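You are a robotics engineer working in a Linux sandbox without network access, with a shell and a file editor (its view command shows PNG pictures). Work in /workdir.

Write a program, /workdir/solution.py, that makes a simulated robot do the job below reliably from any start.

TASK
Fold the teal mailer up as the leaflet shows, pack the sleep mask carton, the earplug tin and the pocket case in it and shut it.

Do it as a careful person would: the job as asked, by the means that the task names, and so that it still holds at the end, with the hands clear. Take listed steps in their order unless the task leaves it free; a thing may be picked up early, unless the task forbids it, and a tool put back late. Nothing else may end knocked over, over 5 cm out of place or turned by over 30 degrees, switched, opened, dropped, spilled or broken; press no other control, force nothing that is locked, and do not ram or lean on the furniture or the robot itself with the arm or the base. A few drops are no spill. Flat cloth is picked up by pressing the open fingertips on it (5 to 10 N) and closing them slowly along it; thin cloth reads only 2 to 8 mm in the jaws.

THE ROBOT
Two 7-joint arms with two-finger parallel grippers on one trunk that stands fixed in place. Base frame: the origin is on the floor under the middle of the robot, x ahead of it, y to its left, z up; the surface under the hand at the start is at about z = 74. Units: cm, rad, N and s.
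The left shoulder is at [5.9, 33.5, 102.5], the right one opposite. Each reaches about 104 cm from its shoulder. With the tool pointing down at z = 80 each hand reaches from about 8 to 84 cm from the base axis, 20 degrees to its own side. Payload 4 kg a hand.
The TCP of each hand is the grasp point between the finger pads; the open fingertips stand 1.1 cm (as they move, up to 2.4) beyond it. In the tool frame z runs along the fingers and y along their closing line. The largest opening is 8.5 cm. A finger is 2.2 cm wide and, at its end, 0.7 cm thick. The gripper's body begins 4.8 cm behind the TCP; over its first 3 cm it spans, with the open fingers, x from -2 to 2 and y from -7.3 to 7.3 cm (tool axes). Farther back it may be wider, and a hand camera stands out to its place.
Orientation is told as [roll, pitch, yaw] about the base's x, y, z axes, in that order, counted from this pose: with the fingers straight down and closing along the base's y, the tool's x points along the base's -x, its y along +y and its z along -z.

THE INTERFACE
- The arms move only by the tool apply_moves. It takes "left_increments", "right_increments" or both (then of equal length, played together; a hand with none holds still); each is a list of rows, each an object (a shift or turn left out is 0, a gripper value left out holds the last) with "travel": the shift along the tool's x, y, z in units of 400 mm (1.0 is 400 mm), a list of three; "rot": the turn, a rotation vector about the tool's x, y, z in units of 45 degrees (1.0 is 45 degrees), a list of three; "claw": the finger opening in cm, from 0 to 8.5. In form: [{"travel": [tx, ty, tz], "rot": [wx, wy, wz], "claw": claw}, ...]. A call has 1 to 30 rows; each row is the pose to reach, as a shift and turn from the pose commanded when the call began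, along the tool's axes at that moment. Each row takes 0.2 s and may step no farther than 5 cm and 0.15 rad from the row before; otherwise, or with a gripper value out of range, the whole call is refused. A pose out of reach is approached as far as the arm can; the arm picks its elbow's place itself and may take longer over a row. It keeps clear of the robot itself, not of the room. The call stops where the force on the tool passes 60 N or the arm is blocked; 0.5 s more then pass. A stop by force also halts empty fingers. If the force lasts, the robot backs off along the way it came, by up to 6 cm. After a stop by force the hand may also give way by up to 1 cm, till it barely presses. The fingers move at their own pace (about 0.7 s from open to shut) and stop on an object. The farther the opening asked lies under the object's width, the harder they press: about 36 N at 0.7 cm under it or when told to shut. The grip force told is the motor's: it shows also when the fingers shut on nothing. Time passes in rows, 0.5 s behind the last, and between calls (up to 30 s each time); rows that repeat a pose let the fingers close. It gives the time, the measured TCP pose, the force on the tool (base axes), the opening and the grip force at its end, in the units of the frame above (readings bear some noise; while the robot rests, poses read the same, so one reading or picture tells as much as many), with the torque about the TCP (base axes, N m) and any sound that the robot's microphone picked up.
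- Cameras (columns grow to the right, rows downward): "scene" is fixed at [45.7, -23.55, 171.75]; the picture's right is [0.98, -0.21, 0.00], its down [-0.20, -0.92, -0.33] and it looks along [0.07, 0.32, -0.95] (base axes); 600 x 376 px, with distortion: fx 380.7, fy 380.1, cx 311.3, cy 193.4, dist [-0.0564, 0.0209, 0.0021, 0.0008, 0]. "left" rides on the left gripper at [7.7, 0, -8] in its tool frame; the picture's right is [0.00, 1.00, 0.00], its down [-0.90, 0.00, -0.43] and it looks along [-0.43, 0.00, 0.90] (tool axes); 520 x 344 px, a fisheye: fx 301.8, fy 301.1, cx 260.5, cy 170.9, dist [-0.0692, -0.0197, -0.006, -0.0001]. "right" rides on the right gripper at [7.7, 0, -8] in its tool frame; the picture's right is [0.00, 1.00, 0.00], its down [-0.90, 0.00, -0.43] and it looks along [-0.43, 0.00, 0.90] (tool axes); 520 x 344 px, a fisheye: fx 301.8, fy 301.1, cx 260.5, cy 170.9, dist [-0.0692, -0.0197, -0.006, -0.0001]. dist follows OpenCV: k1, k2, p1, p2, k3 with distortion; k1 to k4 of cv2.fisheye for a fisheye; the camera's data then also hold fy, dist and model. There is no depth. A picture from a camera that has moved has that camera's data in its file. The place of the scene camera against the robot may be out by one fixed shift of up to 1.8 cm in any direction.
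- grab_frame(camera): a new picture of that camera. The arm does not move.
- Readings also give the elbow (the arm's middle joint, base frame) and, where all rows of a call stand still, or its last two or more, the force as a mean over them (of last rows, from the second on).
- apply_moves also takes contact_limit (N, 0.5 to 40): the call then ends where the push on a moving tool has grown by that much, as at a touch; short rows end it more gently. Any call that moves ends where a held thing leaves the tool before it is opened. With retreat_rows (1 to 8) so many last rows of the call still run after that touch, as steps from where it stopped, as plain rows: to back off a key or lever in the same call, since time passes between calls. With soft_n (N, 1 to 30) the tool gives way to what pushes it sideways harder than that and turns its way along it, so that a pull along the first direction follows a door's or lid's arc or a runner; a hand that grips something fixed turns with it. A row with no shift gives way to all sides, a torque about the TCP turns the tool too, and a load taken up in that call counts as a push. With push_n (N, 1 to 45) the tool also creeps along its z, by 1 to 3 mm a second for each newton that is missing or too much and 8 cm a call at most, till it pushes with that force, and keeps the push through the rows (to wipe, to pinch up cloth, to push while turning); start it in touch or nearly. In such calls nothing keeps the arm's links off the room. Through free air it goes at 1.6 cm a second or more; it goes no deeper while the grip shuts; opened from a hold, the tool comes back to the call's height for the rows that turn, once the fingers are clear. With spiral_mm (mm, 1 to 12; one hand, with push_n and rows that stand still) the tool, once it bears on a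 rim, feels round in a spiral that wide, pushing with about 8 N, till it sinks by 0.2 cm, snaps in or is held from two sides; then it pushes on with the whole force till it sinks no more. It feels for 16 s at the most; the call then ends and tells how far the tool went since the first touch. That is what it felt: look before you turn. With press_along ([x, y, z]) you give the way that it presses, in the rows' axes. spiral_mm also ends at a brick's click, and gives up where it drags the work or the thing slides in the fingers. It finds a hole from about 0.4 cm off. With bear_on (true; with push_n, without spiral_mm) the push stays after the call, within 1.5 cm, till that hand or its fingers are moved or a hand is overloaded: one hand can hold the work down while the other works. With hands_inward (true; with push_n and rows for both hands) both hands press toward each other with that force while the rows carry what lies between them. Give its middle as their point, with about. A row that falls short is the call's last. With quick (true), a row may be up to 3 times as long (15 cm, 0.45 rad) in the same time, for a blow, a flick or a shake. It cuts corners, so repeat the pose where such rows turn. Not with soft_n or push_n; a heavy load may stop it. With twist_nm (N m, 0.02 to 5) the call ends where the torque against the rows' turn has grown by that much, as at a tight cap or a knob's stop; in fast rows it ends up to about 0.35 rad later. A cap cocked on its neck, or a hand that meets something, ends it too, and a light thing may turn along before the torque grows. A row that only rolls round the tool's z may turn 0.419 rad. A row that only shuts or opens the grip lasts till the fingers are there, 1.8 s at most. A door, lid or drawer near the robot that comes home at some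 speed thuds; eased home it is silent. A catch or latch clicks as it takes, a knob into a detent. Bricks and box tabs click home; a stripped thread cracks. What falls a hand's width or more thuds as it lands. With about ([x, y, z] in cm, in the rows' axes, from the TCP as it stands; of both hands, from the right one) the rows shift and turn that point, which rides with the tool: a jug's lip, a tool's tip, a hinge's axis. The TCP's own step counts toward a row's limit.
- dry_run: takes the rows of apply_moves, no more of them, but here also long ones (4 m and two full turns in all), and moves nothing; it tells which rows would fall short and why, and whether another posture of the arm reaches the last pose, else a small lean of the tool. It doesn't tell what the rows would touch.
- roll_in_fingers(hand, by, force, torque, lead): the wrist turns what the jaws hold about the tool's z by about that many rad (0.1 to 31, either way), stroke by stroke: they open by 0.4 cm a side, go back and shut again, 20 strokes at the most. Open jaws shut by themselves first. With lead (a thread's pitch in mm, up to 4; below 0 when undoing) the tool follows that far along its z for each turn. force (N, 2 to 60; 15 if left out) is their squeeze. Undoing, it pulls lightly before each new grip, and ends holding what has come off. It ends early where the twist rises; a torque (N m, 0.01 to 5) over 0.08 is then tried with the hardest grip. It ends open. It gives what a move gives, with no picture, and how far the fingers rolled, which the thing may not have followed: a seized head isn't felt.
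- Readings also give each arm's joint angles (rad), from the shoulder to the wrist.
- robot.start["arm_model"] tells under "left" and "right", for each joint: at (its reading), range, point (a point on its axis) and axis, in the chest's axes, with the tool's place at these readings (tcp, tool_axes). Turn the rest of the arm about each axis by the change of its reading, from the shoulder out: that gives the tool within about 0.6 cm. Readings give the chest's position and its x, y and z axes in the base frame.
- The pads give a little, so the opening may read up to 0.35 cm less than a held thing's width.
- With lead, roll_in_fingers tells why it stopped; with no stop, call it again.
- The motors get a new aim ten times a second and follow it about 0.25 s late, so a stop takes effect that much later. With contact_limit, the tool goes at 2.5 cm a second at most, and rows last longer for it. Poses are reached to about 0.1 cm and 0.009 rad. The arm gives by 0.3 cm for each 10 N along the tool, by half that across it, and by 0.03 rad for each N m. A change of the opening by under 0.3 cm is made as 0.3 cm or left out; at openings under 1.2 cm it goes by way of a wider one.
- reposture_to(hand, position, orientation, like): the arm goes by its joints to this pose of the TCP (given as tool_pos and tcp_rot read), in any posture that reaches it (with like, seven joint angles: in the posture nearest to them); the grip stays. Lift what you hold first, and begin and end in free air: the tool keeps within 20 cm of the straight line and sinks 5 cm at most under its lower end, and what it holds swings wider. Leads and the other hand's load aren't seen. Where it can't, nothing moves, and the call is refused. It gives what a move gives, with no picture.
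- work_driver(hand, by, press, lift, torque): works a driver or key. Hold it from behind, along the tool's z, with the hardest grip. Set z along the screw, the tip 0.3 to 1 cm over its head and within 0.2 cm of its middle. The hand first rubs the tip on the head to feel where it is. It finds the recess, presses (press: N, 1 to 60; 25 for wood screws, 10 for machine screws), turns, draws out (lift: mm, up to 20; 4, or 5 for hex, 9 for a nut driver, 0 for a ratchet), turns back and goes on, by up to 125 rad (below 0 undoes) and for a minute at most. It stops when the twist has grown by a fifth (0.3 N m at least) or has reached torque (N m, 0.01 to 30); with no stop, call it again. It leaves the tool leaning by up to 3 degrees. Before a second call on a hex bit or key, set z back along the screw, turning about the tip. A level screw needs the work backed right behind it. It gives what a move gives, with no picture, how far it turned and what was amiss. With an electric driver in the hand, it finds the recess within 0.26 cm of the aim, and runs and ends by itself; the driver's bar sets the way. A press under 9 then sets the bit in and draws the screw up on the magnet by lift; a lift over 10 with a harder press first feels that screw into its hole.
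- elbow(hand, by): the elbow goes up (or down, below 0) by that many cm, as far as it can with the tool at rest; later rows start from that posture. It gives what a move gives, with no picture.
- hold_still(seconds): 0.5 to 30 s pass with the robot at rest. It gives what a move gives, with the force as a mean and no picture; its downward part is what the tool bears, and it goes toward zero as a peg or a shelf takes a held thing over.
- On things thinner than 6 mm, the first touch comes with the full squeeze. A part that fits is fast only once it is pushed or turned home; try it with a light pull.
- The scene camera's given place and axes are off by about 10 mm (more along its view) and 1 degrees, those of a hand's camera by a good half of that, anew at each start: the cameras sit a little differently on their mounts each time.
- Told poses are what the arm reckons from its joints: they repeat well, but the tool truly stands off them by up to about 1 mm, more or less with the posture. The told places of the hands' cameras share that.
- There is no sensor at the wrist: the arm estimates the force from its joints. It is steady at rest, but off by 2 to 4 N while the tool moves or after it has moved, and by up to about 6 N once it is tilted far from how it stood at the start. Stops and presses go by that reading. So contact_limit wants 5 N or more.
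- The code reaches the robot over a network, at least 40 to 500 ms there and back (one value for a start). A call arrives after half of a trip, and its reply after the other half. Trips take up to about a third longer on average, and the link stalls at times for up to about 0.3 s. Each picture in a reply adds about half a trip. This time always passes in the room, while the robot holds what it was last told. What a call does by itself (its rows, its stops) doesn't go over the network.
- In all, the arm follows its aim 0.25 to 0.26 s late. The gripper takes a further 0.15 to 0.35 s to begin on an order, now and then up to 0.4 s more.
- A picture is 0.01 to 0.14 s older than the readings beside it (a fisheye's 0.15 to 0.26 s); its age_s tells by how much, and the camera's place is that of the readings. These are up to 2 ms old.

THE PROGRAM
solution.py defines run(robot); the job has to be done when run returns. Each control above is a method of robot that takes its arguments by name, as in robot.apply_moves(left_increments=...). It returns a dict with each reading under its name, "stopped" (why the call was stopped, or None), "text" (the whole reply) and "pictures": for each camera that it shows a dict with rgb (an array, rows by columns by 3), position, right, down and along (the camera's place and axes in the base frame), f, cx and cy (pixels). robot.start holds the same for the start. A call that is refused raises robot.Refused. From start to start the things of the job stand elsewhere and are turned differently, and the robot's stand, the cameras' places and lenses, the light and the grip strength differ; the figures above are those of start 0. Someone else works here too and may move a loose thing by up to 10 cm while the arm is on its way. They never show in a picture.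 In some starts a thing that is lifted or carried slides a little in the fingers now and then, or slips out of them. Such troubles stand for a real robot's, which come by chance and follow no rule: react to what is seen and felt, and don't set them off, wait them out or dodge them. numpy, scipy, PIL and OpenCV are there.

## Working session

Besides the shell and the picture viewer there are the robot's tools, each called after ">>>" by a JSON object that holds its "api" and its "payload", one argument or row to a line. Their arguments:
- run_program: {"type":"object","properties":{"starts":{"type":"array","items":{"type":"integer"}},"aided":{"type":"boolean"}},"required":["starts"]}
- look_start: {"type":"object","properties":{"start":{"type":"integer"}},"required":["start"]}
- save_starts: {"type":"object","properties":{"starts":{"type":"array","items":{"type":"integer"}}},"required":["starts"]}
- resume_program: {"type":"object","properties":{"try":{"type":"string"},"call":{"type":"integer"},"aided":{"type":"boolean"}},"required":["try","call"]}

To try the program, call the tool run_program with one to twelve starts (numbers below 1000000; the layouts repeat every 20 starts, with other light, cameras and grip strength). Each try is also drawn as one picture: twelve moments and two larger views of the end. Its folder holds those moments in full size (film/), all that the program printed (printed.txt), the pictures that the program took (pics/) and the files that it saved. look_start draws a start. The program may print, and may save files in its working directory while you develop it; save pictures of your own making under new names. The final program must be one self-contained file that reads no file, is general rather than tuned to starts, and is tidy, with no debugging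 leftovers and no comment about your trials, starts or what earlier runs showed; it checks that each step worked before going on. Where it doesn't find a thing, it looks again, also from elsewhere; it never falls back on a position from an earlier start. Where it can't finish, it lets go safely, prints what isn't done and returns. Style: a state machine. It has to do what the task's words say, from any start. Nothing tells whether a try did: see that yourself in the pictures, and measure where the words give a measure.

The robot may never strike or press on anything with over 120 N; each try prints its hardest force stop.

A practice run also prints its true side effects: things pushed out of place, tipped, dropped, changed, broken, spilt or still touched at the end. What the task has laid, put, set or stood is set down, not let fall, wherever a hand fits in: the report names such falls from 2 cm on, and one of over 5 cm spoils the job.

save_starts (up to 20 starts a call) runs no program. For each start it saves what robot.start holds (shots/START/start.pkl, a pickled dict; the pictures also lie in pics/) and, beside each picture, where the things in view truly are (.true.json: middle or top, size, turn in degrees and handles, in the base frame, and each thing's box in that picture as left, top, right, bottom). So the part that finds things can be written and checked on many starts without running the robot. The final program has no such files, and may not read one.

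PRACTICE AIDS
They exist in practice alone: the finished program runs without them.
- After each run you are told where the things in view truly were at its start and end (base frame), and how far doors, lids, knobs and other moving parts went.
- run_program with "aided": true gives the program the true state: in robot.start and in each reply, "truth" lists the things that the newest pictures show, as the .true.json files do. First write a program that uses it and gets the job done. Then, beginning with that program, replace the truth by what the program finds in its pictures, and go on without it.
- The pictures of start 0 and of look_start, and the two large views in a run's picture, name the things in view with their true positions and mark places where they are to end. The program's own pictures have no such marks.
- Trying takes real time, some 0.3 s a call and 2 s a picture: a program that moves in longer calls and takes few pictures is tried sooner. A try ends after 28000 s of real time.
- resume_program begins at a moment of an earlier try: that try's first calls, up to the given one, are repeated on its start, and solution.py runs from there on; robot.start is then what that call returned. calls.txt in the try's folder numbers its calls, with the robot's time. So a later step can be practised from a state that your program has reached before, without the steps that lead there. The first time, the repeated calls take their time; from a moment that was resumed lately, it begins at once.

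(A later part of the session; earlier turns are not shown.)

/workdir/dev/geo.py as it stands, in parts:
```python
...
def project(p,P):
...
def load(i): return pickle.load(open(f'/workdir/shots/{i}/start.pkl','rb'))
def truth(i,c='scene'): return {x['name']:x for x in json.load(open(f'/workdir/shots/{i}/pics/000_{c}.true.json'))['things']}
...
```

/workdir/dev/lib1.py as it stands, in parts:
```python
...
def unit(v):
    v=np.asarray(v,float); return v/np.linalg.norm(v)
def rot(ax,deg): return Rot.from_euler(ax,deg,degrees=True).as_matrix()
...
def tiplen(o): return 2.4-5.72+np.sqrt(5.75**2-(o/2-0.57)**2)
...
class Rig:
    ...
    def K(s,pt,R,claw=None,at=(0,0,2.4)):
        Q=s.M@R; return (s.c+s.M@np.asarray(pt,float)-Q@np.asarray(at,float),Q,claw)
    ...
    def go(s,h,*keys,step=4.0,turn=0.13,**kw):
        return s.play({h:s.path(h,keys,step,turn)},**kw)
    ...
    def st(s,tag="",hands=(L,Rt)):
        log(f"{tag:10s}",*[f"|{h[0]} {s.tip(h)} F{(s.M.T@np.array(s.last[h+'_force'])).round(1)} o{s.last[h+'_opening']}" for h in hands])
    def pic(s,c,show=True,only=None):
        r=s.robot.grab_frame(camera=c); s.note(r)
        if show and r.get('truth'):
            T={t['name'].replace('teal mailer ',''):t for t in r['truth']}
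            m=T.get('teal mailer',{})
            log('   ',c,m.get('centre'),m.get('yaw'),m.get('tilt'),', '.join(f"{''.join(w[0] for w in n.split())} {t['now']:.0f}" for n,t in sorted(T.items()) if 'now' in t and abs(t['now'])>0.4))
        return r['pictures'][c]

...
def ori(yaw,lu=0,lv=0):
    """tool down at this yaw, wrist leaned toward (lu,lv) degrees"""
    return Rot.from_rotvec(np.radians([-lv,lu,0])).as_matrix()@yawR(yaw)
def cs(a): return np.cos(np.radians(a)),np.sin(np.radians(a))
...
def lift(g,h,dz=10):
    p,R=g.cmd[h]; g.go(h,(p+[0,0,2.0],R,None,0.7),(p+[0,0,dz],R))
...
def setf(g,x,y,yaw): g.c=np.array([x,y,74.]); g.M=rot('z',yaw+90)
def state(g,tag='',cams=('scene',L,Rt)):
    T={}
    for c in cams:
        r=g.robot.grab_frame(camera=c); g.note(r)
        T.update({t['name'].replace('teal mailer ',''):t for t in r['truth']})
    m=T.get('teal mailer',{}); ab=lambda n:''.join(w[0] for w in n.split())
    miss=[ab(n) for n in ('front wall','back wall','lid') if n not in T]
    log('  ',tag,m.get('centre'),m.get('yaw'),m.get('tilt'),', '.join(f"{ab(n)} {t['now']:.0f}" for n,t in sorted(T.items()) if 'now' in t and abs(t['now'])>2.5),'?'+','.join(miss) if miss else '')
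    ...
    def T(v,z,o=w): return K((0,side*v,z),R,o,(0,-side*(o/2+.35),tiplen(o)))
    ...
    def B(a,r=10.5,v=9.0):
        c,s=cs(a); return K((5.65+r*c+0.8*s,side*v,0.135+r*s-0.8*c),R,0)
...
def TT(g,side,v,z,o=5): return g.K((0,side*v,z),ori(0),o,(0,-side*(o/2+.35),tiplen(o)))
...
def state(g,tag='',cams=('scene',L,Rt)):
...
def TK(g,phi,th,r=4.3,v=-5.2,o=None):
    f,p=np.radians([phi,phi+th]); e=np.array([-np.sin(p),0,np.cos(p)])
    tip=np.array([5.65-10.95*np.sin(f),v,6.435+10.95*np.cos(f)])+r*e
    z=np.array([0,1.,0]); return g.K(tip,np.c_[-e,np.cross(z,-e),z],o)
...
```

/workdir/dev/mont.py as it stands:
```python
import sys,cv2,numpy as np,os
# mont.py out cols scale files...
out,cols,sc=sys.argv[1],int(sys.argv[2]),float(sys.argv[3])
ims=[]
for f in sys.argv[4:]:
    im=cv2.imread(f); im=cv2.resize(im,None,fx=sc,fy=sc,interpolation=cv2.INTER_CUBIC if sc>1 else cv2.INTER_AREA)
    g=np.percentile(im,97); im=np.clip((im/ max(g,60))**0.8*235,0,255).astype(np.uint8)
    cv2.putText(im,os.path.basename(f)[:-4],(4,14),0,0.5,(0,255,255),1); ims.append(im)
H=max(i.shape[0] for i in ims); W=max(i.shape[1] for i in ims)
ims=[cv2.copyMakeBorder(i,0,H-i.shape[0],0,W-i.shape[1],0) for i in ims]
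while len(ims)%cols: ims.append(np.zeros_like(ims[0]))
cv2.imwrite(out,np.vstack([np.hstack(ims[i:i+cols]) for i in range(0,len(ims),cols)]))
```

>>> {"api": "resume_program", "payload": {
  "try": "044_start11",
  "call": 411,
  "aided": true
}}

```text
start 11: the program ran to its end; ended at 501 s after 54 calls; force stops 0; side effects: order box flap is still touched; order box left roll is still touched; picture: runs/046_start11/film.png
truly, at the start (base frame, cm): teal mailer middle [48.5, 13.8, 74.1], turned -94.0 degrees; sleep mask carton middle [53.1, -23.8, 75.3], turned 148.0 degrees; teal mailer inside top [48.9, 13.8, 74.3], turned -94.0 degrees; earplug tin middle [57.2, -17.5, 75.3], turned 136.0 degrees; pocket case middle [60.8, -11.5, 75.3], turned 152.0 degrees; teal mailer left outer wall middle [49.4, 25.8, 74.1], turned to -0.0 degrees (shut 90.0, open 0.0); teal mailer left wall top middle [49.6, 29.3, 74.1], turned to 0.0 degrees (shut 90.0, open 0.0); teal mailer left back ear middle [57.9, 24.2, 74.1], turned to 0.0 degrees (shut 90.0, open 0.0); teal mailer left front ear middle [40.6, 25.4, 74.1], turned to -0.0 degrees (shut 90.0, open 0.0); teal mailer back wall middle [57.3, 13.2, 74.1], turned to -0.0 degrees (shut 90.0, open 0.0); order tray middle [57.0, -17.9, 74.5], turned 146.0 degrees; teal mailer left inner wall middle [49.9, 32.7, 74.1], turned to 0.0 degrees (shut 90.0, open 0.0); teal mailer front wall middle [39.7, 14.5, 74.1], turned to 0.0 degrees (shut 90.0, open 0.0); teal mailer left lid wing middle [66.6, 22.5, 74.1], turned to 0.0 degrees (shut 90.0, open 0.0); teal mailer lid middle [65.9, 12.5, 74.1], turned to -0.0 degrees (shut 90.0, open 0.0); teal mailer right outer wall middle [47.6, 1.9, 74.1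], turned to -0.0 degrees (shut 90.0, open 0.0)
truly, at the end (base frame, cm): teal mailer middle [49.7, 14.7, 74.1], turned -87.0 degrees; sleep mask carton middle [53.1, -23.8, 75.3], turned 148.0 degrees; earplug tin middle [57.2, -17.5, 75.3], turned 136.0 degrees; pocket case middle [60.8, -11.5, 75.3], turned 152.0 degrees; teal mailer left wall top middle [49.3, 23.2, 80.4], turned to 93.0 degrees (shut 90.0, open 0.0); teal mailer left lid wing middle [49.1, 22.4, 79.3], turned to 89.8 degrees (shut 90.0, open 0.0); teal mailer left outer wall middle [49.3, 23.5, 77.3], turned to 89.6 degrees (shut 90.0, open 0.0); teal mailer right wall top middle [50.0, 6.2, 80.4], turned to 92.8 degrees (shut 90.0, open 0.0); teal mailer right lid wing middle [49.8, 6.9, 79.3], turned to 88.9 degrees (shut 90.0, open 0.0); teal mailer right front ear middle [46.9, 6.0, 77.2], turned to 89.5 degrees (shut 90.0, open 0.0); teal mailer tuck flap middle [43.0, 14.4, 80.4], turned to 66.3 degrees (shut 90.0, open 0.0); teal mailer right inner wall middle [50.0, 6.5, 77.3], turned to 86.5 degrees (shut 90.0, open 0.0); teal mailer right outer wall middle [50.1, 5.8, 77.3], turned to 89.6 degrees (shut 90.0, open 0.0); teal mailer front wall middle [44.0, 14.4, 77.3], turned to 89.5 degrees (shut 90.0, open 0.0); teal mailer lid middle [49.9, 14.7, 81.6], turned to 78.2 degrees (shut 90.0, open 0.0); teal mailer back wall middle [55.3, 14.9, 77.3], turned to 90.1 degrees (shut 90.0, open 0.0)
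truly, parts that move: teal mailer left outer wall turns from 90 (shut) to 0 (open) degrees: -0 at the start, -0 to 89.9 on the way, 89.6 at the end; teal mailer left wall top turns from 90 (shut) to 0 (open) degrees: 0 at the start, 0 to 93 on the way, 93 at the end; teal mailer left back ear turns from 90 (shut) to 0 (open) degrees: 0 at the start, 0 to 0 on the way, 0 at the end; teal mailer left front ear turns from 90 (shut) to 0 (open) degrees: -0 at the start, -0 to 89.5 on the way, 89.5 at the end; teal mailer back wall turns from 90 (shut) to 0 (open) degrees: -0 at the start, -0 to 91.2 on the way, 90.1 at the end; teal mailer left inner wall turns from 90 (shut) to 0 (open) degrees: 0 at the start, 0 to 86.4 on the way, 86.3 at the end; teal mailer front wall turns from 90 (shut) to 0 (open) degrees: 0 at the start, 0 to 89.5 on the way, 89.5 at the end; teal mailer left lid wing turns from 90 (shut) to 0 (open) degrees: 0 at the start, 0 to 89.8 on the way, 89.8 at the end
```

```bash
cd /workdir && dev/lg
```

```text
runs/046_start11
hold       |l [3.62 8.23 6.94] F[-3.8 -2.1  8.2] o0.0
pinch      |r [ 5.64 -5.2  21.75] F[-2.6  0.8 -1. ] o0.3
    [48.6, 15.1, 74.1] -94.0 0 llw 90, l 1, rlw 89, tf -0
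(42, 15)   |l [3.64 8.22 6.94] F[-3.2 -2.1  8.3] o0.0 |r [-5.32 -5.26 16.99] F[-1.5  1.1  2.6] o0.3
    [48.6, 15.1, 74.2] -94.0 0 llw 90, l 41, rlw 89, tf 14
(80, 10)   |l [3.66 8.23 6.94] F[-2.8 -2.   8.1] o0.0 |r [-9.53 -5.25  8.39] F[-2.4  1.7  0.9] o0.3
    [48.6, 15.1, 74.2] -94.0 0 llw 90, l 79, rlw 89, tf 9
(42, 45)   |l [3.68 8.25 6.95] F[-2.7 -2.1  8.1] o0.0 |r [-6.01 -5.19 14.87] F[-3.9  1.7 -1.3] o0.3
    [48.7, 15.0, 74.2] -93.0 0 llw 90, l 44, rlw 89, tf 42
(42, 97)   |l [3.68 8.27 6.95] F[-2.4 -2.   8.2] o0.0 |r [-4.6  -5.17 11.35] F[-1.6  1.9  1.4] o0.3
    [48.7, 15.0, 74.3] -94.0 1 llw 90, l 43, rlw 89, tf 95
(42, 52)   |l [3.69 8.24 6.95] F[-2.2 -2.3  8.2] o0.0 |r [-5.99 -5.2  14.33] F[-0.6  1.9 -1.3] o0.27
    [48.7, 15.0, 74.2] -94.0 1 llw 90, l 43, rlw 89, tf 51
[-0.552, 1.976, -1.391, 2.065, -0.337, -0.061, 0.84]
   rest [48.7, 15.0, 74.1] -93.0 0 llw 90, l 43, rlw 89, tf 51
   cage [48.7, 15.0, 74.2] -93.0 0 llw 90, l 43, rlw 89, tf 51
(42, 52)   |l [3.69 8.17 6.95] F[-2.3 -3.1  8.2] o0.0 |r [-1.83 -4.14 14.11] F[-1.9  1.7  2.3] o7.37
    [48.7, 15.0, 74.1] -93.0 0 llw 90, l 44, rlw 89, tf 50
(46, 80)   |l [3.69 8.16 6.95] F[-2.1 -3.4  8.2] o0.0 |r [-2.38 -4.45 12.81] F[-4.7  3.   3.5] o6.31
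    [48.8, 15.0, 74.1] -93.0 0 llw 90, l 52, rlw 89, tf 62
(50, 108)  |l [3.73 8.21 6.95] F[-2.  -3.1  8. ] o0.0 |r [-2.26 -4.75 11.6 ] F[-4.7  1.4  1.1] o4.86
    [49.6, 14.7, 74.1] -88.0 0 llw 90, l 62, rlw 89, tf 69
(69, 107)  |l [3.72 8.22 6.95] F[-2.  -2.9  8. ] o0.0 |r [-3.55 -4.68  8.79] F[-4.7 -0.2  2.3] o4.86
    [49.7, 14.7, 74.1] -87.0 0 llw 90, l 78, rlw 89, tf 66
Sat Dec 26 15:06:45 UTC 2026
```

```bash
cd /workdir && grep -v grab runs/046_start11/calls.txt | tail -20 | tr '\n' ';' && cat >> dev/lib1.py <<'EOF'
def FT(g,phi,th,gap=0,v=3.0,r=3.9,lv=-15):
    f,p=np.radians([phi,phi+th]); e=np.array([-np.sin(p),0,np.cos(p)]); d=np.array([-np.sin(f),0,np.cos(f)])
    A=np.array([5.65,v,6.435])+10.95*d+r*e+(0.135+gap)*np.array([e[2],0,-e[0]])
    return g.K(A,ori(0,-np.interp(phi+th,[110,170],[0,12]),lv),0,(-1.1,0,2.4))
EOF
cat > dev/exp.py <<'EOF'
def main(robot):
    g=Rig(robot); setf(g,48.7,15.0,-93); K=g.K
    g.only=('l','llw','rlw','tf')
    p,R=g.cmd[L]; g.go(L,(p-[0,0,0.5],R),step=0.3)
    g.go(Rt,TK(g,42,52,v=-18,o=4),K((-7,-18,22),ori(-90,0,-60),0),K((-7,-8,22),ori(0,0,-20),0),FT(g,43,51,4),FT(g,43,51,0.5)); g.st('at'); state(g)
    p0=(43,51)
    for p1 in ((46,80),(50,108),(66,107)):
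        g.go(Rt,*[FT(g,*x) for x in np.linspace(p0,p1,7)[1:]]); p0=p1; g.st(f'{p1}'); state(g)
    g.go(Rt,FT(g,66,107,3),step=1); state(g,'off')
    g.go(Rt,K((-8,0,15),ori(0,0,-15)),K((-3.5,0,13),ori(0,0,-15)))
    for z in (9,7.5,6.8,6.2):
        g.go(Rt,K((-3.5,0,z),ori(0,0,-15)),step=0.5); g.st(f'{z}'); state(g)
    g.go(Rt,K((-3.5,0,15),ori(0,0,-15)),step=1); state(g,'free')
    lift(g,L,6); robot.hold_still(seconds=20); state(g,'20s')
EOF
cat dev/lib1.py dev/exp.py > solution.py
```

```text
407 439.8 s apply_moves;408 441.4 s apply_moves;412 449.3 s apply_moves;413 450.4 s apply_moves;414 453.4 s apply_moves;415 454.9 s apply_moves;416 456.3 s apply_moves;417 458.0 s apply_moves;421 462.7 s apply_moves;425 466.1 s apply_moves;429 470.2 s apply_moves;433 475.7 s apply_moves;437 479.1 s apply_moves;441 481.7 s apply_moves;442 483.0 s apply_moves;446 487.0 s apply_moves;450 490.1 s apply_moves;454 493.3 s apply_moves;458 496.5 s apply_moves;462 499.8 s apply_moves;
```

>>> {"api": "resume_program", "payload": {
  "try": "046_start11",
  "call": 442,
  "aided": true
}}

```text
start 11: the program ran to its end; ended at 546 s after 48 calls; force stops 0; side effects: none; picture: runs/047_start11/film.png
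truly, at the start (base frame, cm): teal mailer middle [48.5, 13.8, 74.1], turned -94.0 degrees; sleep mask carton middle [53.1, -23.8, 75.3], turned 148.0 degrees; teal mailer inside top [48.9, 13.8, 74.3], turned -94.0 degrees; earplug tin middle [57.2, -17.5, 75.3], turned 136.0 degrees; pocket case middle [60.8, -11.5, 75.3], turned 152.0 degrees; teal mailer left outer wall middle [49.4, 25.8, 74.1], turned to -0.0 degrees (shut 90.0, open 0.0); teal mailer left wall top middle [49.6, 29.3, 74.1], turned to 0.0 degrees (shut 90.0, open 0.0); teal mailer left back ear middle [57.9, 24.2, 74.1], turned to 0.0 degrees (shut 90.0, open 0.0); teal mailer left front ear middle [40.6, 25.4, 74.1], turned to -0.0 degrees (shut 90.0, open 0.0); teal mailer back wall middle [57.3, 13.2, 74.1], turned to -0.0 degrees (shut 90.0, open 0.0); order tray middle [57.0, -17.9, 74.5], turned 146.0 degrees; teal mailer left inner wall middle [49.9, 32.7, 74.1], turned to 0.0 degrees (shut 90.0, open 0.0); teal mailer front wall middle [39.7, 14.5, 74.1], turned to 0.0 degrees (shut 90.0, open 0.0); teal mailer left lid wing middle [66.6, 22.5, 74.1], turned to 0.0 degrees (shut 90.0, open 0.0); teal mailer lid middle [65.9, 12.5, 74.1], turned to -0.0 degrees (shut 90.0, open 0.0); teal mailer right outer wall middle [47.6, 1.9, 74.1], turned to -0.0 degrees (shut 90.0, open 0.0)
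truly, at the end (base frame, cm): teal mailer middle [50.3, 14.5, 74.1], turned -83.0 degrees; sleep mask carton middle [53.1, -23.8, 75.3], turned 148.0 degrees; teal mailer inside top [50.7, 14.5, 74.3], turned -83.0 degrees; earplug tin middle [57.2, -17.5, 75.3], turned 136.0 degrees; pocket case middle [60.8, -11.5, 75.3], turned 152.0 degrees; teal mailer tuck flap middle [46.6, 14.0, 88.2], turned to 69.1 degrees (shut 90.0, open 0.0); teal mailer left lid wing middle [49.9, 22.2, 83.3], turned to 90.0 degrees (shut 90.0, open 0.0); teal mailer left wall top middle [49.3, 22.9, 80.4], turned to 93.1 degrees (shut 90.0, open 0.0); teal mailer lid middle [52.6, 14.8, 84.8], turned to 39.3 degrees (shut 90.0, open 0.0); teal mailer left back ear middle [52.4, 23.3, 77.2], turned to 89.5 degrees (shut 90.0, open 0.0); teal mailer left outer wall middle [49.2, 23.3, 77.3], turned to 89.6 degrees (shut 90.0, open 0.0); teal mailer left inner wall middle [49.3, 22.6, 77.3], turned to 86.2 degrees (shut 90.0, open 0.0); teal mailer right lid wing middle [51.7, 6.9, 83.3], turned to 88.9 degrees (shut 90.0, open 0.0); teal mailer front wall middle [44.7, 13.8, 77.3], turned to 89.9 degrees (shut 90.0, open 0.0); teal mailer back wall middle [56.0, 15.2, 77.3], turned to 89.1 degrees (shut 90.0, open 0.0); teal mailer right wall top middle [51.4, 6.0, 80.4], turned to 92.4 degrees (shut 90.0, open 0.0)
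truly, parts that move: teal mailer left outer wall turns from 90 (shut) to 0 (open) degrees: -0 at the start, -0 to 89.9 on the way, 89.6 at the end; teal mailer left wall top turns from 90 (shut) to 0 (open) degrees: 0 at the start, 0 to 93.1 on the way, 93.1 at the end; teal mailer left back ear turns from 90 (shut) to 0 (open) degrees: 0 at the start, 0 to 89.5 on the way, 89.5 at the end; teal mailer left front ear turns from 90 (shut) to 0 (open) degrees: -0 at the start, -0 to 89.5 on the way, 89.5 at the end; teal mailer back wall turns from 90 (shut) to 0 (open) degrees: -0 at the start, -0 to 91.2 on the way, 89.1 at the end; teal mailer left inner wall turns from 90 (shut) to 0 (open) degrees: 0 at the start, 0 to 86.4 on the way, 86.2 at the end; teal mailer front wall turns from 90 (shut) to 0 (open) degrees: 0 at the start, 0 to 91.1 on the way, 89.9 at the end; teal mailer left lid wing turns from 90 (shut) to 0 (open) degrees: 0 at the start, 0 to 91.3 on the way, 90 at the end
```

```bash
cd /workdir && dev/lg
```

```text
runs/047_start11
at         |l [3.75 8.18 6.86] F[-3.6 -1.9 17.6] o0.0 |r [-6.88  3.01 14.86] F[-2.6  0.7  1.1] o0.0
    [48.7, 15.0, 74.1] -93.0 0 llw 90, l 43, rlw 89, tf 50
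(46, 80)   |l [3.76 8.16 6.86] F[-3.9 -1.9 17.8] o0.0 |r [-6.65  3.07 11.86] F[-3.6  2.8  0.2] o0.0
    [48.7, 15.0, 74.1] -93.0 0 llw 90, l 53, rlw 89, tf 64
(50, 108)  |l [3.78 8.17 6.86] F[-3.5 -1.6 17.6] o0.0 |r [-5.58  3.1   9.91] F[-5.9 -0.2  3.7] o0.0
    [48.8, 15.0, 74.2] -93.0 0 llw 90, l 60, rlw 89, tf 97
(66, 107)  |l [3.8  8.16 6.86] F[-2.5 -2.2 17.8] o0.0 |r [-6.15  3.23  7.09] F[-3.7  3.6  2.5] o0.0
    [48.8, 15.0, 74.1] -93.0 0 llw 90, l 62, rlw 89, tf 104
   off [48.9, 15.0, 74.1] -93.0 0 llw 90, l 43, rlw 89, tf 59
9          |l [3.86 8.1  6.86] F[-1.7 -3.2 17.2] o0.0 |r [-3.71  0.05  9.22] F[-6.8  1.3  5. ] o0.0
    [49.8, 14.5, 74.2] -87.0 0 llw 90, l 62, rlw 89, tf 119
7.5        |l [3.87 8.1  6.86] F[-1.3 -3.2 17.3] o0.0 |r [-3.64  0.03  7.67] F[-6.3 -0.7  2.7] o0.0
    [50.1, 14.4, 74.2] -85.0 0 llw 90, l 66, rlw 89, tf 119
6.8        |l [3.89 8.15 6.86] F[-1.4 -2.6 17.4] o0.0 |r [-3.74 -0.05  6.99] F[-7.  -2.3  2.1] o0.0
    [50.3, 14.3, 74.2] -84.0 1 llw 90, l 70, rlw 89, tf 115
6.2        |l [3.92 8.14 6.87] F[ 0.2 -3.5 16.6] o0.0 |r [-3.69 -0.1   6.51] F[-9.  -4.3  7.4] o0.0
    [50.5, 14.3, 74.2] -83.0 0 llw 90, l 72, rlw 89, tf 114
   free [50.5, 14.3, 74.2] -83.0 1 llw 91, l 40, rlw 89, tf 69
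   20s [50.3, 14.5, 74.1] -83.0 0 llw 90, l 39, rlw 89, tf 69
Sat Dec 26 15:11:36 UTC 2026
```

```bash
cd /workdir && cat >> dev/lib1.py <<'EOF'
def cage(g,A,B,v=2.5,lean=20):
    A=np.array([A[0],v,A[1]]); B=np.array([B[0],v,B[1]]); o=min(8.5,np.linalg.norm(B-A)); d=unit(B-A)
    R=rot('y',-np.degrees(np.arctan2(d[2],d[0])))@ori(-90,0,-lean)
    return g.K(A+d*o/2,R,o,(-1.1,0,tiplen(o)))
def CG(g,phi,th,r,gap=0,gb=0,dl=3.3):
    f,p=np.radians([phi,phi+th]); e=np.array([-np.sin(p),np.cos(p)]); d=np.array([-np.sin(f),np.cos(f)])
    n=lambda a: np.array([a[1],-a[0]]); H=np.array([5.65,6.435])+10.95*d
    return cage(g,H+r*e+(0.135+gap)*n(e),H-dl*d+(0.135+gap+gb)*n(d))
EOF
cat > dev/exp.py <<'EOF'
def main(robot):
    g=Rig(robot); setf(g,48.7,15.0,-93); K=g.K
    g.only=('l','llw','rlw','tf')
    p,R=g.cmd[L]; g.go(L,(p-[0,0,0.5],R),step=0.3)
    g.go(Rt,TK(g,42,52,v=-18,o=4),K((-5,-18,24),ori(-90,0,-60),8),K((-4,-4,23),ori(-90,0,-20),8),CG(g,43,51,4.8,3),CG(g,43,51,4.8,0.3,0.3)); g.st('at'); state(g)
    p0=(43,51,4.8,0,0.4)
    for p1 in ((58,68,4.8,0,0.4),(58,82,4.8,0,0.6),(51,95,4.8,0,0.6),(45,111,4.8,0,0),(60,110,4.4,0,0),(70,105,3.2,0,0)):
        g.go(Rt,*[CG(g,*x) for x in np.linspace(p0,p1,7)[1:]]); p0=p1; g.st(f'{p1[:2]}'); state(g)
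    def Bp(phi,dz=0):
        c,s=cs(phi); B=np.array([5.65-7.65*s+0.135*c,6.435+7.65*c+0.135*s+dz]); return cage(g,B+[-6,0.3],B)
    g.go(Rt,Bp(70)); state(g,'open')
    for a in (78,85,90,93):
        g.go(Rt,Bp(a),step=0.4); g.st(f'{a}',[Rt]); state(g)
    g.go(Rt,Bp(90,8),step=0.6); state(g,'free')
    lift(g,L,6); robot.hold_still(seconds=20); state(g,'20s')
EOF
cat dev/lib1.py dev/exp.py > solution.py
```

```text
(no output)
```

>>> {"api": "resume_program", "payload": {
  "try": "046_start11",
  "call": 442,
  "aided": true
}}

```text
start 11: the program ran to its end; ended at 555 s after 58 calls; force stops 0; side effects: none; picture: runs/048_start11/film.png
truly, at the start (base frame, cm): teal mailer middle [48.5, 13.8, 74.1], turned -94.0 degrees; sleep mask carton middle [53.1, -23.8, 75.3], turned 148.0 degrees; teal mailer inside top [48.9, 13.8, 74.3], turned -94.0 degrees; earplug tin middle [57.2, -17.5, 75.3], turned 136.0 degrees; pocket case middle [60.8, -11.5, 75.3], turned 152.0 degrees; teal mailer left outer wall middle [49.4, 25.8, 74.1], turned to -0.0 degrees (shut 90.0, open 0.0); teal mailer left wall top middle [49.6, 29.3, 74.1], turned to 0.0 degrees (shut 90.0, open 0.0); teal mailer left back ear middle [57.9, 24.2, 74.1], turned to 0.0 degrees (shut 90.0, open 0.0); teal mailer left front ear middle [40.6, 25.4, 74.1], turned to -0.0 degrees (shut 90.0, open 0.0); teal mailer back wall middle [57.3, 13.2, 74.1], turned to -0.0 degrees (shut 90.0, open 0.0); order tray middle [57.0, -17.9, 74.5], turned 146.0 degrees; teal mailer left inner wall middle [49.9, 32.7, 74.1], turned to 0.0 degrees (shut 90.0, open 0.0); teal mailer front wall middle [39.7, 14.5, 74.1], turned to 0.0 degrees (shut 90.0, open 0.0); teal mailer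 left lid wing middle [66.6, 22.5, 74.1], turned to 0.0 degrees (shut 90.0, open 0.0); teal mailer lid middle [65.9, 12.5, 74.1], turned to -0.0 degrees (shut 90.0, open 0.0); teal mailer right outer wall middle [47.6, 1.9, 74.1], turned to -0.0 degrees (shut 90.0, open 0.0)
truly, at the end (base frame, cm): sleep mask carton middle [53.1, -23.8, 75.3], turned 148.0 degrees; earplug tin middle [57.2, -17.5, 75.3], turned 136.0 degrees; pocket case middle [60.8, -11.5, 75.3], turned 152.0 degrees; teal mailer left wall top middle [49.3, 23.5, 80.4], turned to 93.1 degrees (shut 90.0, open 0.0); teal mailer left lid wing middle [49.4, 22.6, 77.9], turned to 89.8 degrees (shut 90.0, open 0.0); teal mailer left outer wall middle [49.3, 23.8, 77.3], turned to 89.6 degrees (shut 90.0, open 0.0); teal mailer left inner wall middle [49.3, 23.1, 77.3], turned to 86.3 degrees (shut 90.0, open 0.0); teal mailer lid middle [48.9, 14.9, 80.2], turned to 91.5 degrees (shut 90.0, open 0.0); teal mailer front wall middle [43.2, 15.2, 77.3], turned to 89.4 degrees (shut 90.0, open 0.0); teal mailer tuck flap middle [43.5, 15.2, 77.2], turned to 88.1 degrees (shut 90.0, open 0.0); teal mailer back wall middle [54.5, 14.7, 77.3], turned to 90.9 degrees (shut 90.0, open 0.0); teal mailer right wall top middle [48.5, 6.4, 80.4], turned to 92.6 degrees (shut 90.0, open 0.0); teal mailer right lid wing middle [48.6, 7.2, 77.9], turned to 89.0 degrees (shut 90.0, open 0.0); teal mailer right inner wall middle [48.5, 6.8, 77.3], turned to 86.8 degrees (shut 90.0, open 0.0); teal mailer right outer wall middle [48.4, 6.1, 77.3], turned to 89.6 degrees (shut 90.0, open 0.0); leaflet middle [89.7, 16.9, 87.3], turned -94.0 degrees
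truly, parts that move: teal mailer left outer wall turns from 90 (shut) to 0 (open) degrees: -0 at the start, -0 to 89.8 on the way, 89.6 at the end; teal mailer left wall top turns from 90 (shut) to 0 (open) degrees: 0 at the start, 0 to 93.1 on the way, 93.1 at the end; teal mailer left back ear turns from 90 (shut) to 0 (open) degrees: 0 at the start, 0 to 89.5 on the way, 89.5 at the end; teal mailer left front ear turns from 90 (shut) to 0 (open) degrees: -0 at the start, -0 to 89.5 on the way, 89.5 at the end; teal mailer back wall turns from 90 (shut) to 0 (open) degrees: -0 at the start, -0 to 90.9 on the way, 90.9 at the end; teal mailer left inner wall turns from 90 (shut) to 0 (open) degrees: 0 at the start, 0 to 86.3 on the way, 86.3 at the end; teal mailer front wall turns from 90 (shut) to 0 (open) degrees: 0 at the start, 0 to 89.6 on the way, 89.4 at the end; teal mailer left lid wing turns from 90 (shut) to 0 (open) degrees: 0 at the start, 0 to 89.8 on the way, 89.8 at the end
```

```bash
cd /workdir && dev/lg
```

```text
runs/048_start11
at         |l [3.76 8.17 6.86] F[-4.2 -2.3 17.5] o0.0 |r [-2.99  3.96 13.08] F[-4.1  1.4  0. ] o7.87
    [48.7, 15.0, 74.1] -93.0 0 llw 90, l 43, rlw 89, tf 50
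(58, 68)   |l [3.76 8.15 6.86] F[-3.9 -2.2 17.8] o0.0 |r [-3.96  3.86  9.99] F[-1.2  1.8  1.7] o7.33
    [48.7, 15.0, 74.1] -93.0 0 llw 90, l 59, rlw 89, tf 64
(58, 82)   |l [3.77 8.16 6.86] F[-3.7 -2.2 17.3] o0.0 |r [-3.56  3.9   9.64] F[-1.2  0.   2.8] o6.8
    [48.7, 15.0, 74.1] -93.0 0 llw 90, l 60, rlw 89, tf 78
(51, 95)   |l [3.79 8.16 6.86] F[-3.4 -2.2 17.2] o0.0 |r [-2.69  3.77 10.52] F[-3.4 -0.9  0.6] o6.27
    [48.8, 15.0, 74.2] -93.0 0 llw 90, l 55, rlw 89, tf 89
(45, 111)  |l [3.8  8.19 6.86] F[-3.3 -2.  17.3] o0.0 |r [-1.96  3.69 11.03] F[-4.6 -0.7  0.5] o5.05
    [48.8, 15.0, 74.2] -93.0 0 llw 90, l 49, rlw 89, tf 105
(60, 110)  |l [3.81 8.16 6.86] F[-2.9 -2.3 17.4] o0.0 |r [-2.88  3.69  9.15] F[-2.4  1.8  2.2] o4.75
    [48.8, 15.0, 74.1] -93.0 0 llw 90, l 61, rlw 89, tf 105
   ! ['stopped in row 6 (right hand): the held thing left the tool; the commanded pose is now the measured one']
(70, 105)  |l [3.8  8.17 6.98] F[-3.6 -2.2  4.8] o0.0 |r [-3.35  3.63  8.29] F[0.1 0.8 1.8] o4.22
    [48.9, 15.0, 74.1] -93.0 0 llw 90, l 71, rlw 89, tf 102
   open [48.9, 15.0, 74.1] -93.0 0 llw 90, l 72, tf 102
78         |r [-4.72  3.77  8.28] F[-0.2  2.1  2.1] o6.04
    [48.9, 15.0, 74.1] -93.0 0 llw 90, l 77, tf 100
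85         |r [-4.91  3.7   7.22] F[-2.8  2.5  2.4] o6.0
    None None None llw 90, l 85, tf 94
90         |r [-4.93  3.69  6.64] F[-1.9  1.   3.6] o6.0
    None None None llw 90, l 90, tf 90
93         |r [-4.92  3.72  6.37] F[-2.4  0.4  5.1] o6.0
    None None None llw 90, l 92, tf 88
   free None None None llw 90, l 92, rlw 89, tf 88
   20s None None None llw 90, l 92, rlw 89, tf 88
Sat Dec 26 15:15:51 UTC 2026
```

```bash
cd /workdir && ls runs/048_start11/pics | tail -6 && python3 dev/mont.py /tmp/m.png 2 1 $(ls runs/048_start11/pics/*_right.png | tail -1) $(ls runs/048_start11/pics/*_left.png | tail -1) && cat dev/geo.py
```

```text
565_scene.json
565_scene.png
566_left.json
566_left.png
567_right.json
567_right.png
import numpy as np, cv2, pickle, json
def rays(p, uv):
    uv=np.asarray(uv,float).reshape(-1,1,2)
    K=np.array([[p['f'],0,p['cx']],[0,p.get('fy',p['f']),p['cy']],[0,0,1.]])
    D=np.array(p['dist'],float)
    n=(cv2.fisheye.undistortPoints(uv,K,D) if p['model']=='fisheye' else cv2.undistortPoints(uv,K,D)).reshape(-1,2)
    return n[:,:1]*np.array(p['right'])+n[:,1:]*np.array(p['down'])+np.array(p['along'])
def onplane(p,uv,z):
    d=rays(p,uv); o=np.array(p['position'])
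    return o+d*((z-o[2])/d[:,2])[:,None]
def project(p,P):
    P=np.asarray(P,float).reshape(-1,3)-np.array(p['position'])
    c=np.stack([P@np.array(p['right']),P@np.array(p['down']),P@np.array(p['along'])],1)
    k=p['dist']
    if p['model']=='fisheye':
        r=np.hypot(c[:,0],c[:,1])+1e-9; t=np.arctan2(r,c[:,2])
        td=t*(1+k[0]*t**2+k[1]*t**4+k[2]*t**6+k[3]*t**8)
        x=c[:,0]/r*td; y=c[:,1]/r*td
    else:
        a=c[:,0]/c[:,2]; b=c[:,1]/c[:,2]; r2=a*a+b*b
        s=1+k[0]*r2+k[1]*r2**2+k[4]*r2**3
        x=a*s+2*k[2]*a*b+k[3]*(r2+2*a*a); y=b*s+k[2]*(r2+2*b*b)+2*k[3]*a*b
    return np.stack([x*p['f']+p['cx'],y*p.get('fy',p['f'])+p['cy']],1)
def load(i): return pickle.load(open(f'/workdir/shots/{i}/start.pkl','rb'))
def truth(i,c='scene'): return {x['name']:x for x in json.load(open(f'/workdir/shots/{i}/pics/000_{c}.true.json'))['things']}
def loadpic(path):
    p=json.load(open(path.replace('.png','.json'))); p['rgb']=cv2.imread(path)[:,:,::-1].copy(); return p
```

View /tmp/m.png

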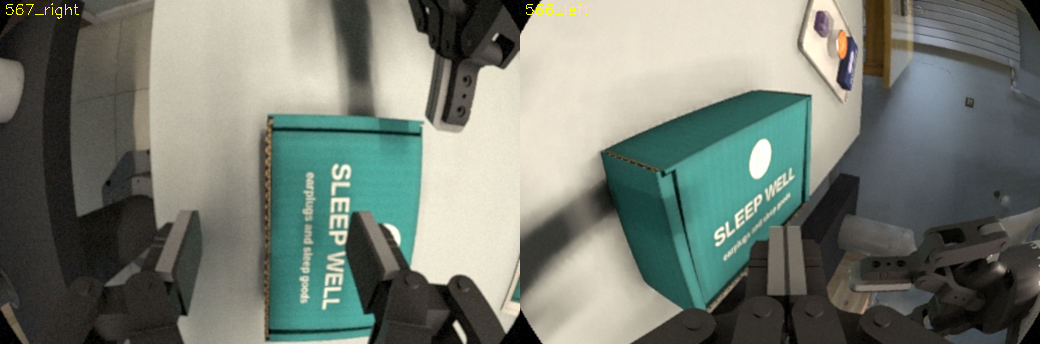

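```bash
cd /workdir/dev && cat > survey.py <<'EOF'
from geo import *
import glob
tiles=[]
for i in range(20):
    S=load(i); T={}
    for c in ('scene','left','right'): T.update(truth(i,c))
    f=lambda n:(T[n]['centre'][:2]+[T[n].get('yaw')]) if n in T else None
    print(i,'M',f('teal mailer'),'tray',f('order tray'),'leaf',T.get('leaflet',{}).get('centre'),T.get('leaflet',{}).get('yaw'),[T[n]['size'] for n in ('sleep mask carton','earplug tin','pocket case') if n in T and i<0], T['teal mailer']['foot_top_z'] if 'teal mailer' in T else '')
    p=S['pictures']['scene']
    xs,ys=np.meshgrid(np.arange(100,5,-0.42),np.arange(80,-50,-0.42),indexing='ij')
    uv=project(p,np.c_[xs.ravel(),ys.ravel(),np.full(xs.size,74.)]).reshape(*xs.shape,2).astype('f4')
    im=cv2.remap(p['rgb'],uv[...,0],uv[...,1],cv2.INTER_LINEAR); im=np.clip(im*(140/np.percentile(im,85)),0,255).astype('u1')
    for x in (20,40,60,80): cv2.line(im,(0,int((100-x)/.42)),(8,int((100-x)/.42)),(255,255,0))
    for y in (-40,-20,0,20,40,60): cv2.line(im,(int((80-y)/.42),0),(int((80-y)/.42),8 if y else 20),(255,255,0))
    cv2.putText(im,str(i),(12,22),0,0.6,(255,255,0),2); tiles.append(im)
cv2.imwrite('/tmp/m.png',np.vstack([np.hstack(tiles[r*5:r*5+5]) for r in range(4)])[:,:,::-1])
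sz={(n,tuple(truth(i,c)[n]['size'])) for i in range(20) for c in ('scene','right') for n in truth(i,c) if 'size' in truth(i,c)[n]}
print(sorted(sz))
EOF
python3 survey.py
```

```text
0 M [48.2, 17.0, -74.0] tray None leaf None None [] [74.0, 74.3]
1 M [38.6, 24.8, -46.0] tray [37.4, -15.8, -132.0] leaf None None [] [74.0, 74.3]
2 M [36.8, 25.8, -103.0] tray None leaf None None [] [74.0, 74.3]
3 M [54.5, 20.7, -71.0] tray [60.1, -16.9, 171.0] leaf None None [] [74.0, 74.3]
4 M [36.3, 22.9, -107.0] tray [54.2, -22.0, -154.0] leaf None None [] [74.0, 74.3]
5 M [47.4, 19.4, -17.0] tray [57.7, -25.8, -22.0] leaf None None [] [74.0, 74.3]
6 M [41.0, 30.4, -86.0] tray [39.3, -5.5, -80.0] leaf [82.3, 28.4, 87.3] -105.0 [] [74.0, 74.3]
7 M [42.6, 23.0, -140.0] tray [58.1, -20.4, -7.0] leaf None None [] [74.0, 74.3]
8 M [37.2, 19.8, -117.0] tray [48.1, -14.9, 109.0] leaf None None [] [74.0, 74.3]
9 M [40.2, 24.1, -117.0] tray [46.9, -13.9, -13.0] leaf None None [] [74.0, 74.3]
10 M [51.6, 23.6, -55.0] tray None leaf None None [] [74.0, 74.3]
11 M [48.5, 13.8, -94.0] tray [57.0, -17.9, 146.0] leaf None None [] [74.0, 74.3]
12 M [39.8, 23.8, -118.0] tray [56.2, -10.5, -96.0] leaf None None [] [74.0, 74.3]
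13 M [44.3, 32.8, -88.0] tray [44.9, -12.3, 108.0] leaf None None [] [74.0, 74.3]
14 M [49.6, 9.8, -48.0] tray [56.1, -27.8, 62.0] leaf None None [] [74.0, 74.3]
15 M [38.7, 20.5, -118.0] tray [58.8, -7.3, -64.0] leaf None None [] [74.0, 74.3]
16 M [39.5, 10.4, -46.0] tray [38.9, -17.2, -117.0] leaf None None [] [74.0, 74.3]
17 M [44.0, 22.2, -112.0] tray [52.7, -9.9, 104.0] leaf [81.9, 20.6, 87.3] -88.0 [] [74.0, 74.3]
18 M [36.7, 18.7, -115.0] tray None leaf None None [] [74.0, 74.3]
19 M [42.0, 17.9, -117.0] tray [46.0, -19.8, -112.0] leaf None None [] [74.0, 74.3]
[('earplug tin', (5.3, 5.3, 1.8)), ('leaflet', (42.0, 19.3, 26.5)), ('order tray', (14.0, 24.0, 1.1)), ('pocket case', (3.5, 3.5, 1.8)), ('sleep mask carton', (9.5, 4.8, 1.8)), ('teal mailer', (17.6, 11.3, 0.3)), ('teal mailer inside', (13.2, 8.6))]
```

View /tmp/m.png

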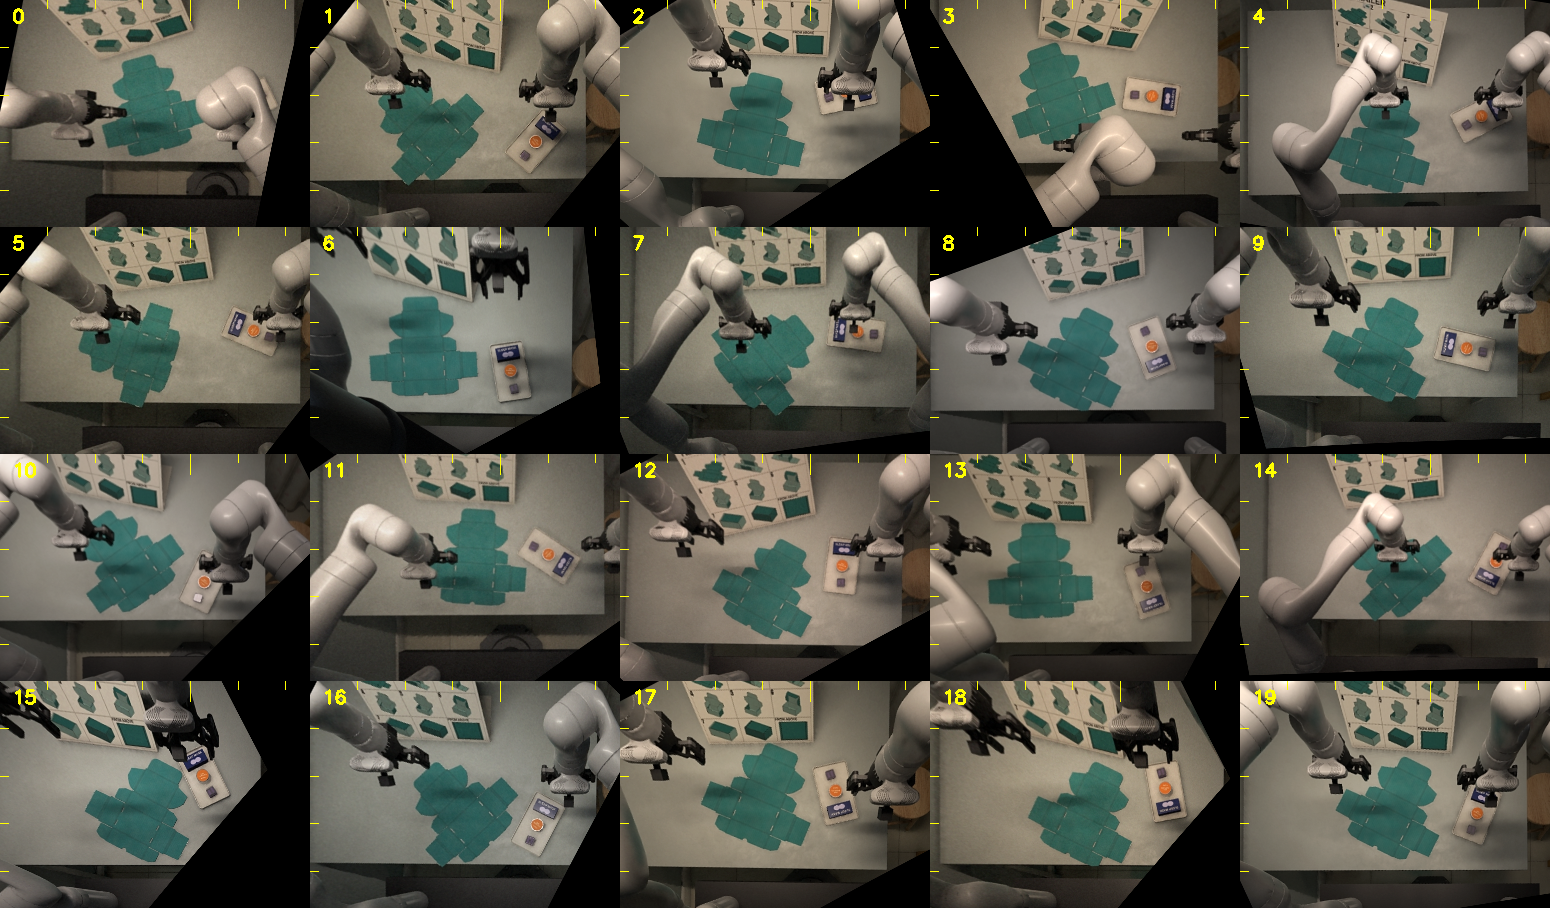

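```bash
cd /workdir && grep -v grab runs/028_start11/calls.txt | tail -22 | tr '\n' ';'; head -14 runs/028_start11/log.txt | cut -c1-150
cat > dev/exp.py <<'EOF'
def main(robot):
    g=Rig(robot); setf(g,48.5,14.5,-94); K=g.K; h=Rt; side=-1
    g.only=('bw','fw','riw','rwt','row')
    def C(v,z,o,lean,u=1.0): return K((u,side*v,z),ori(0,-lean),o,(1.1*(lean>0),-side*o/2,tiplen(o)))
    state(g)
    g.go(h,TT(g,side,4.7,5),TT(g,side,4.7,3.5),step=1); state(g)
    g.go(h,C(5.9,2.0,3.2,30),step=1); g.st('lean',[h]); state(g)
    g.go(h,C(7.0,2.0,2.3,30),C(7.7,2.0,1.6,30),C(8.15,2.0,1.6,30),step=0.2); g.st('in',[h]); state(g)
    for z in (1.5,1.0,0.6,0.2,-0.2):
        g.go(h,C(8.15,z,1.6,30),step=0.2); g.st(f'{z}',[h]); state(g,cams=('scene',h))
    g.go(h,C(8.15,2,1.6,30),step=0.5); g.go(h,C(7,2,3,30)); state(g,'open')
EOF
cat dev/lib1.py dev/exp.py > solution.py
```

```text
186 215.2 s apply_moves;187 221.2 s apply_moves;191 224.7 s apply_moves;192 226.5 s apply_moves;193 228.4 s apply_moves;197 233.5 s apply_moves;198 236.1 s apply_moves;202 240.1 s apply_moves;205 241.8 s apply_moves;206 243.4 s apply_moves;207 245.0 s apply_moves;211 247.7 s apply_moves;215 250.5 s apply_moves;219 259.7 s apply_moves;223 262.0 s apply_moves;226 264.0 s apply_moves;229 265.9 s apply_moves;232 268.2 s apply_moves;235 270.5 s apply_moves;238 273.2 s apply_moves;241 275.6 s apply_moves;242 277.3 s apply_moves;    [48.4, 14.5, 74.1] -94.0 0 fw 74, lbe 81, lfe 85 ?bw
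pinch      |l [-5.59  3.31  3.22] F[-2.1 -1.6  1. ] o0.27
    [48.5, 14.5, 74.2] -94.0 0 bw 72, fw 90, lbe 81, lfe 85, rbe 79, rfe 87, row 43 
   up [48.5, 14.5, 74.2] -94.0 0 bw 72, fw 90, lbe 81, lfe 85, rbe 86, rfe 89, riw 3, rlw 12, row 81, rwt 4 ?l
half       |r [-0.01 -7.47  6.25] F[-1.  -1.   4.5] o5.05
    [48.5, 14.6, 74.2] -93.0 0 bw 73, fw 90, lbe 81, lfe 85, rbe 100, rfe 90, riw 32, rlw 12, row 90, rwt 63 
   let go [48.5, 14.5, 74.1] -94.0 0 bw 73, fw 88, lbe 81, lfe 85, rbe 100, rfe 90, riw 32, rlw 12, row 90, rwt 63 
   above [48.5, 14.5, 74.1] -94.0 0 fw 88, lbe 81, lfe 85, rbe 100, rfe 90, riw 32, rlw 12, row 90, rwt 63 ?bw,l
touch      |l [0.09 8.54 5.4 ] F[-0.5 -3.5  7.4] o7.18
    [48.5, 14.5, 74.1] -94.0 0 lbe 80, lfe 85, rbe 98, rfe 90, riw 31, rlw 12, row 90, rwt 66 ?fw,bw,l
drawn      |l [0.25 8.76 5.09] F[-3.  -1.6 14. ] o3.95
    [48.5, 14.5, 74.1] -94.0 0 lbe 83, lfe 96, llw -5, rbe 90, rfe 90, riw 30, rlw 12, row 90, rwt 67 ?fw,bw,l
4.7 5      |r [-0.04 -7.52  4.83] F[-0.   0.2  6. ] o5.05
    [48.5, 14.5, 74.1] -94.0 0 lbe 83, lfe 97, llw -5, rbe 90, rfe 90, riw 49, rlw 12, row 90, rwt 69 ?fw,bw,l
```

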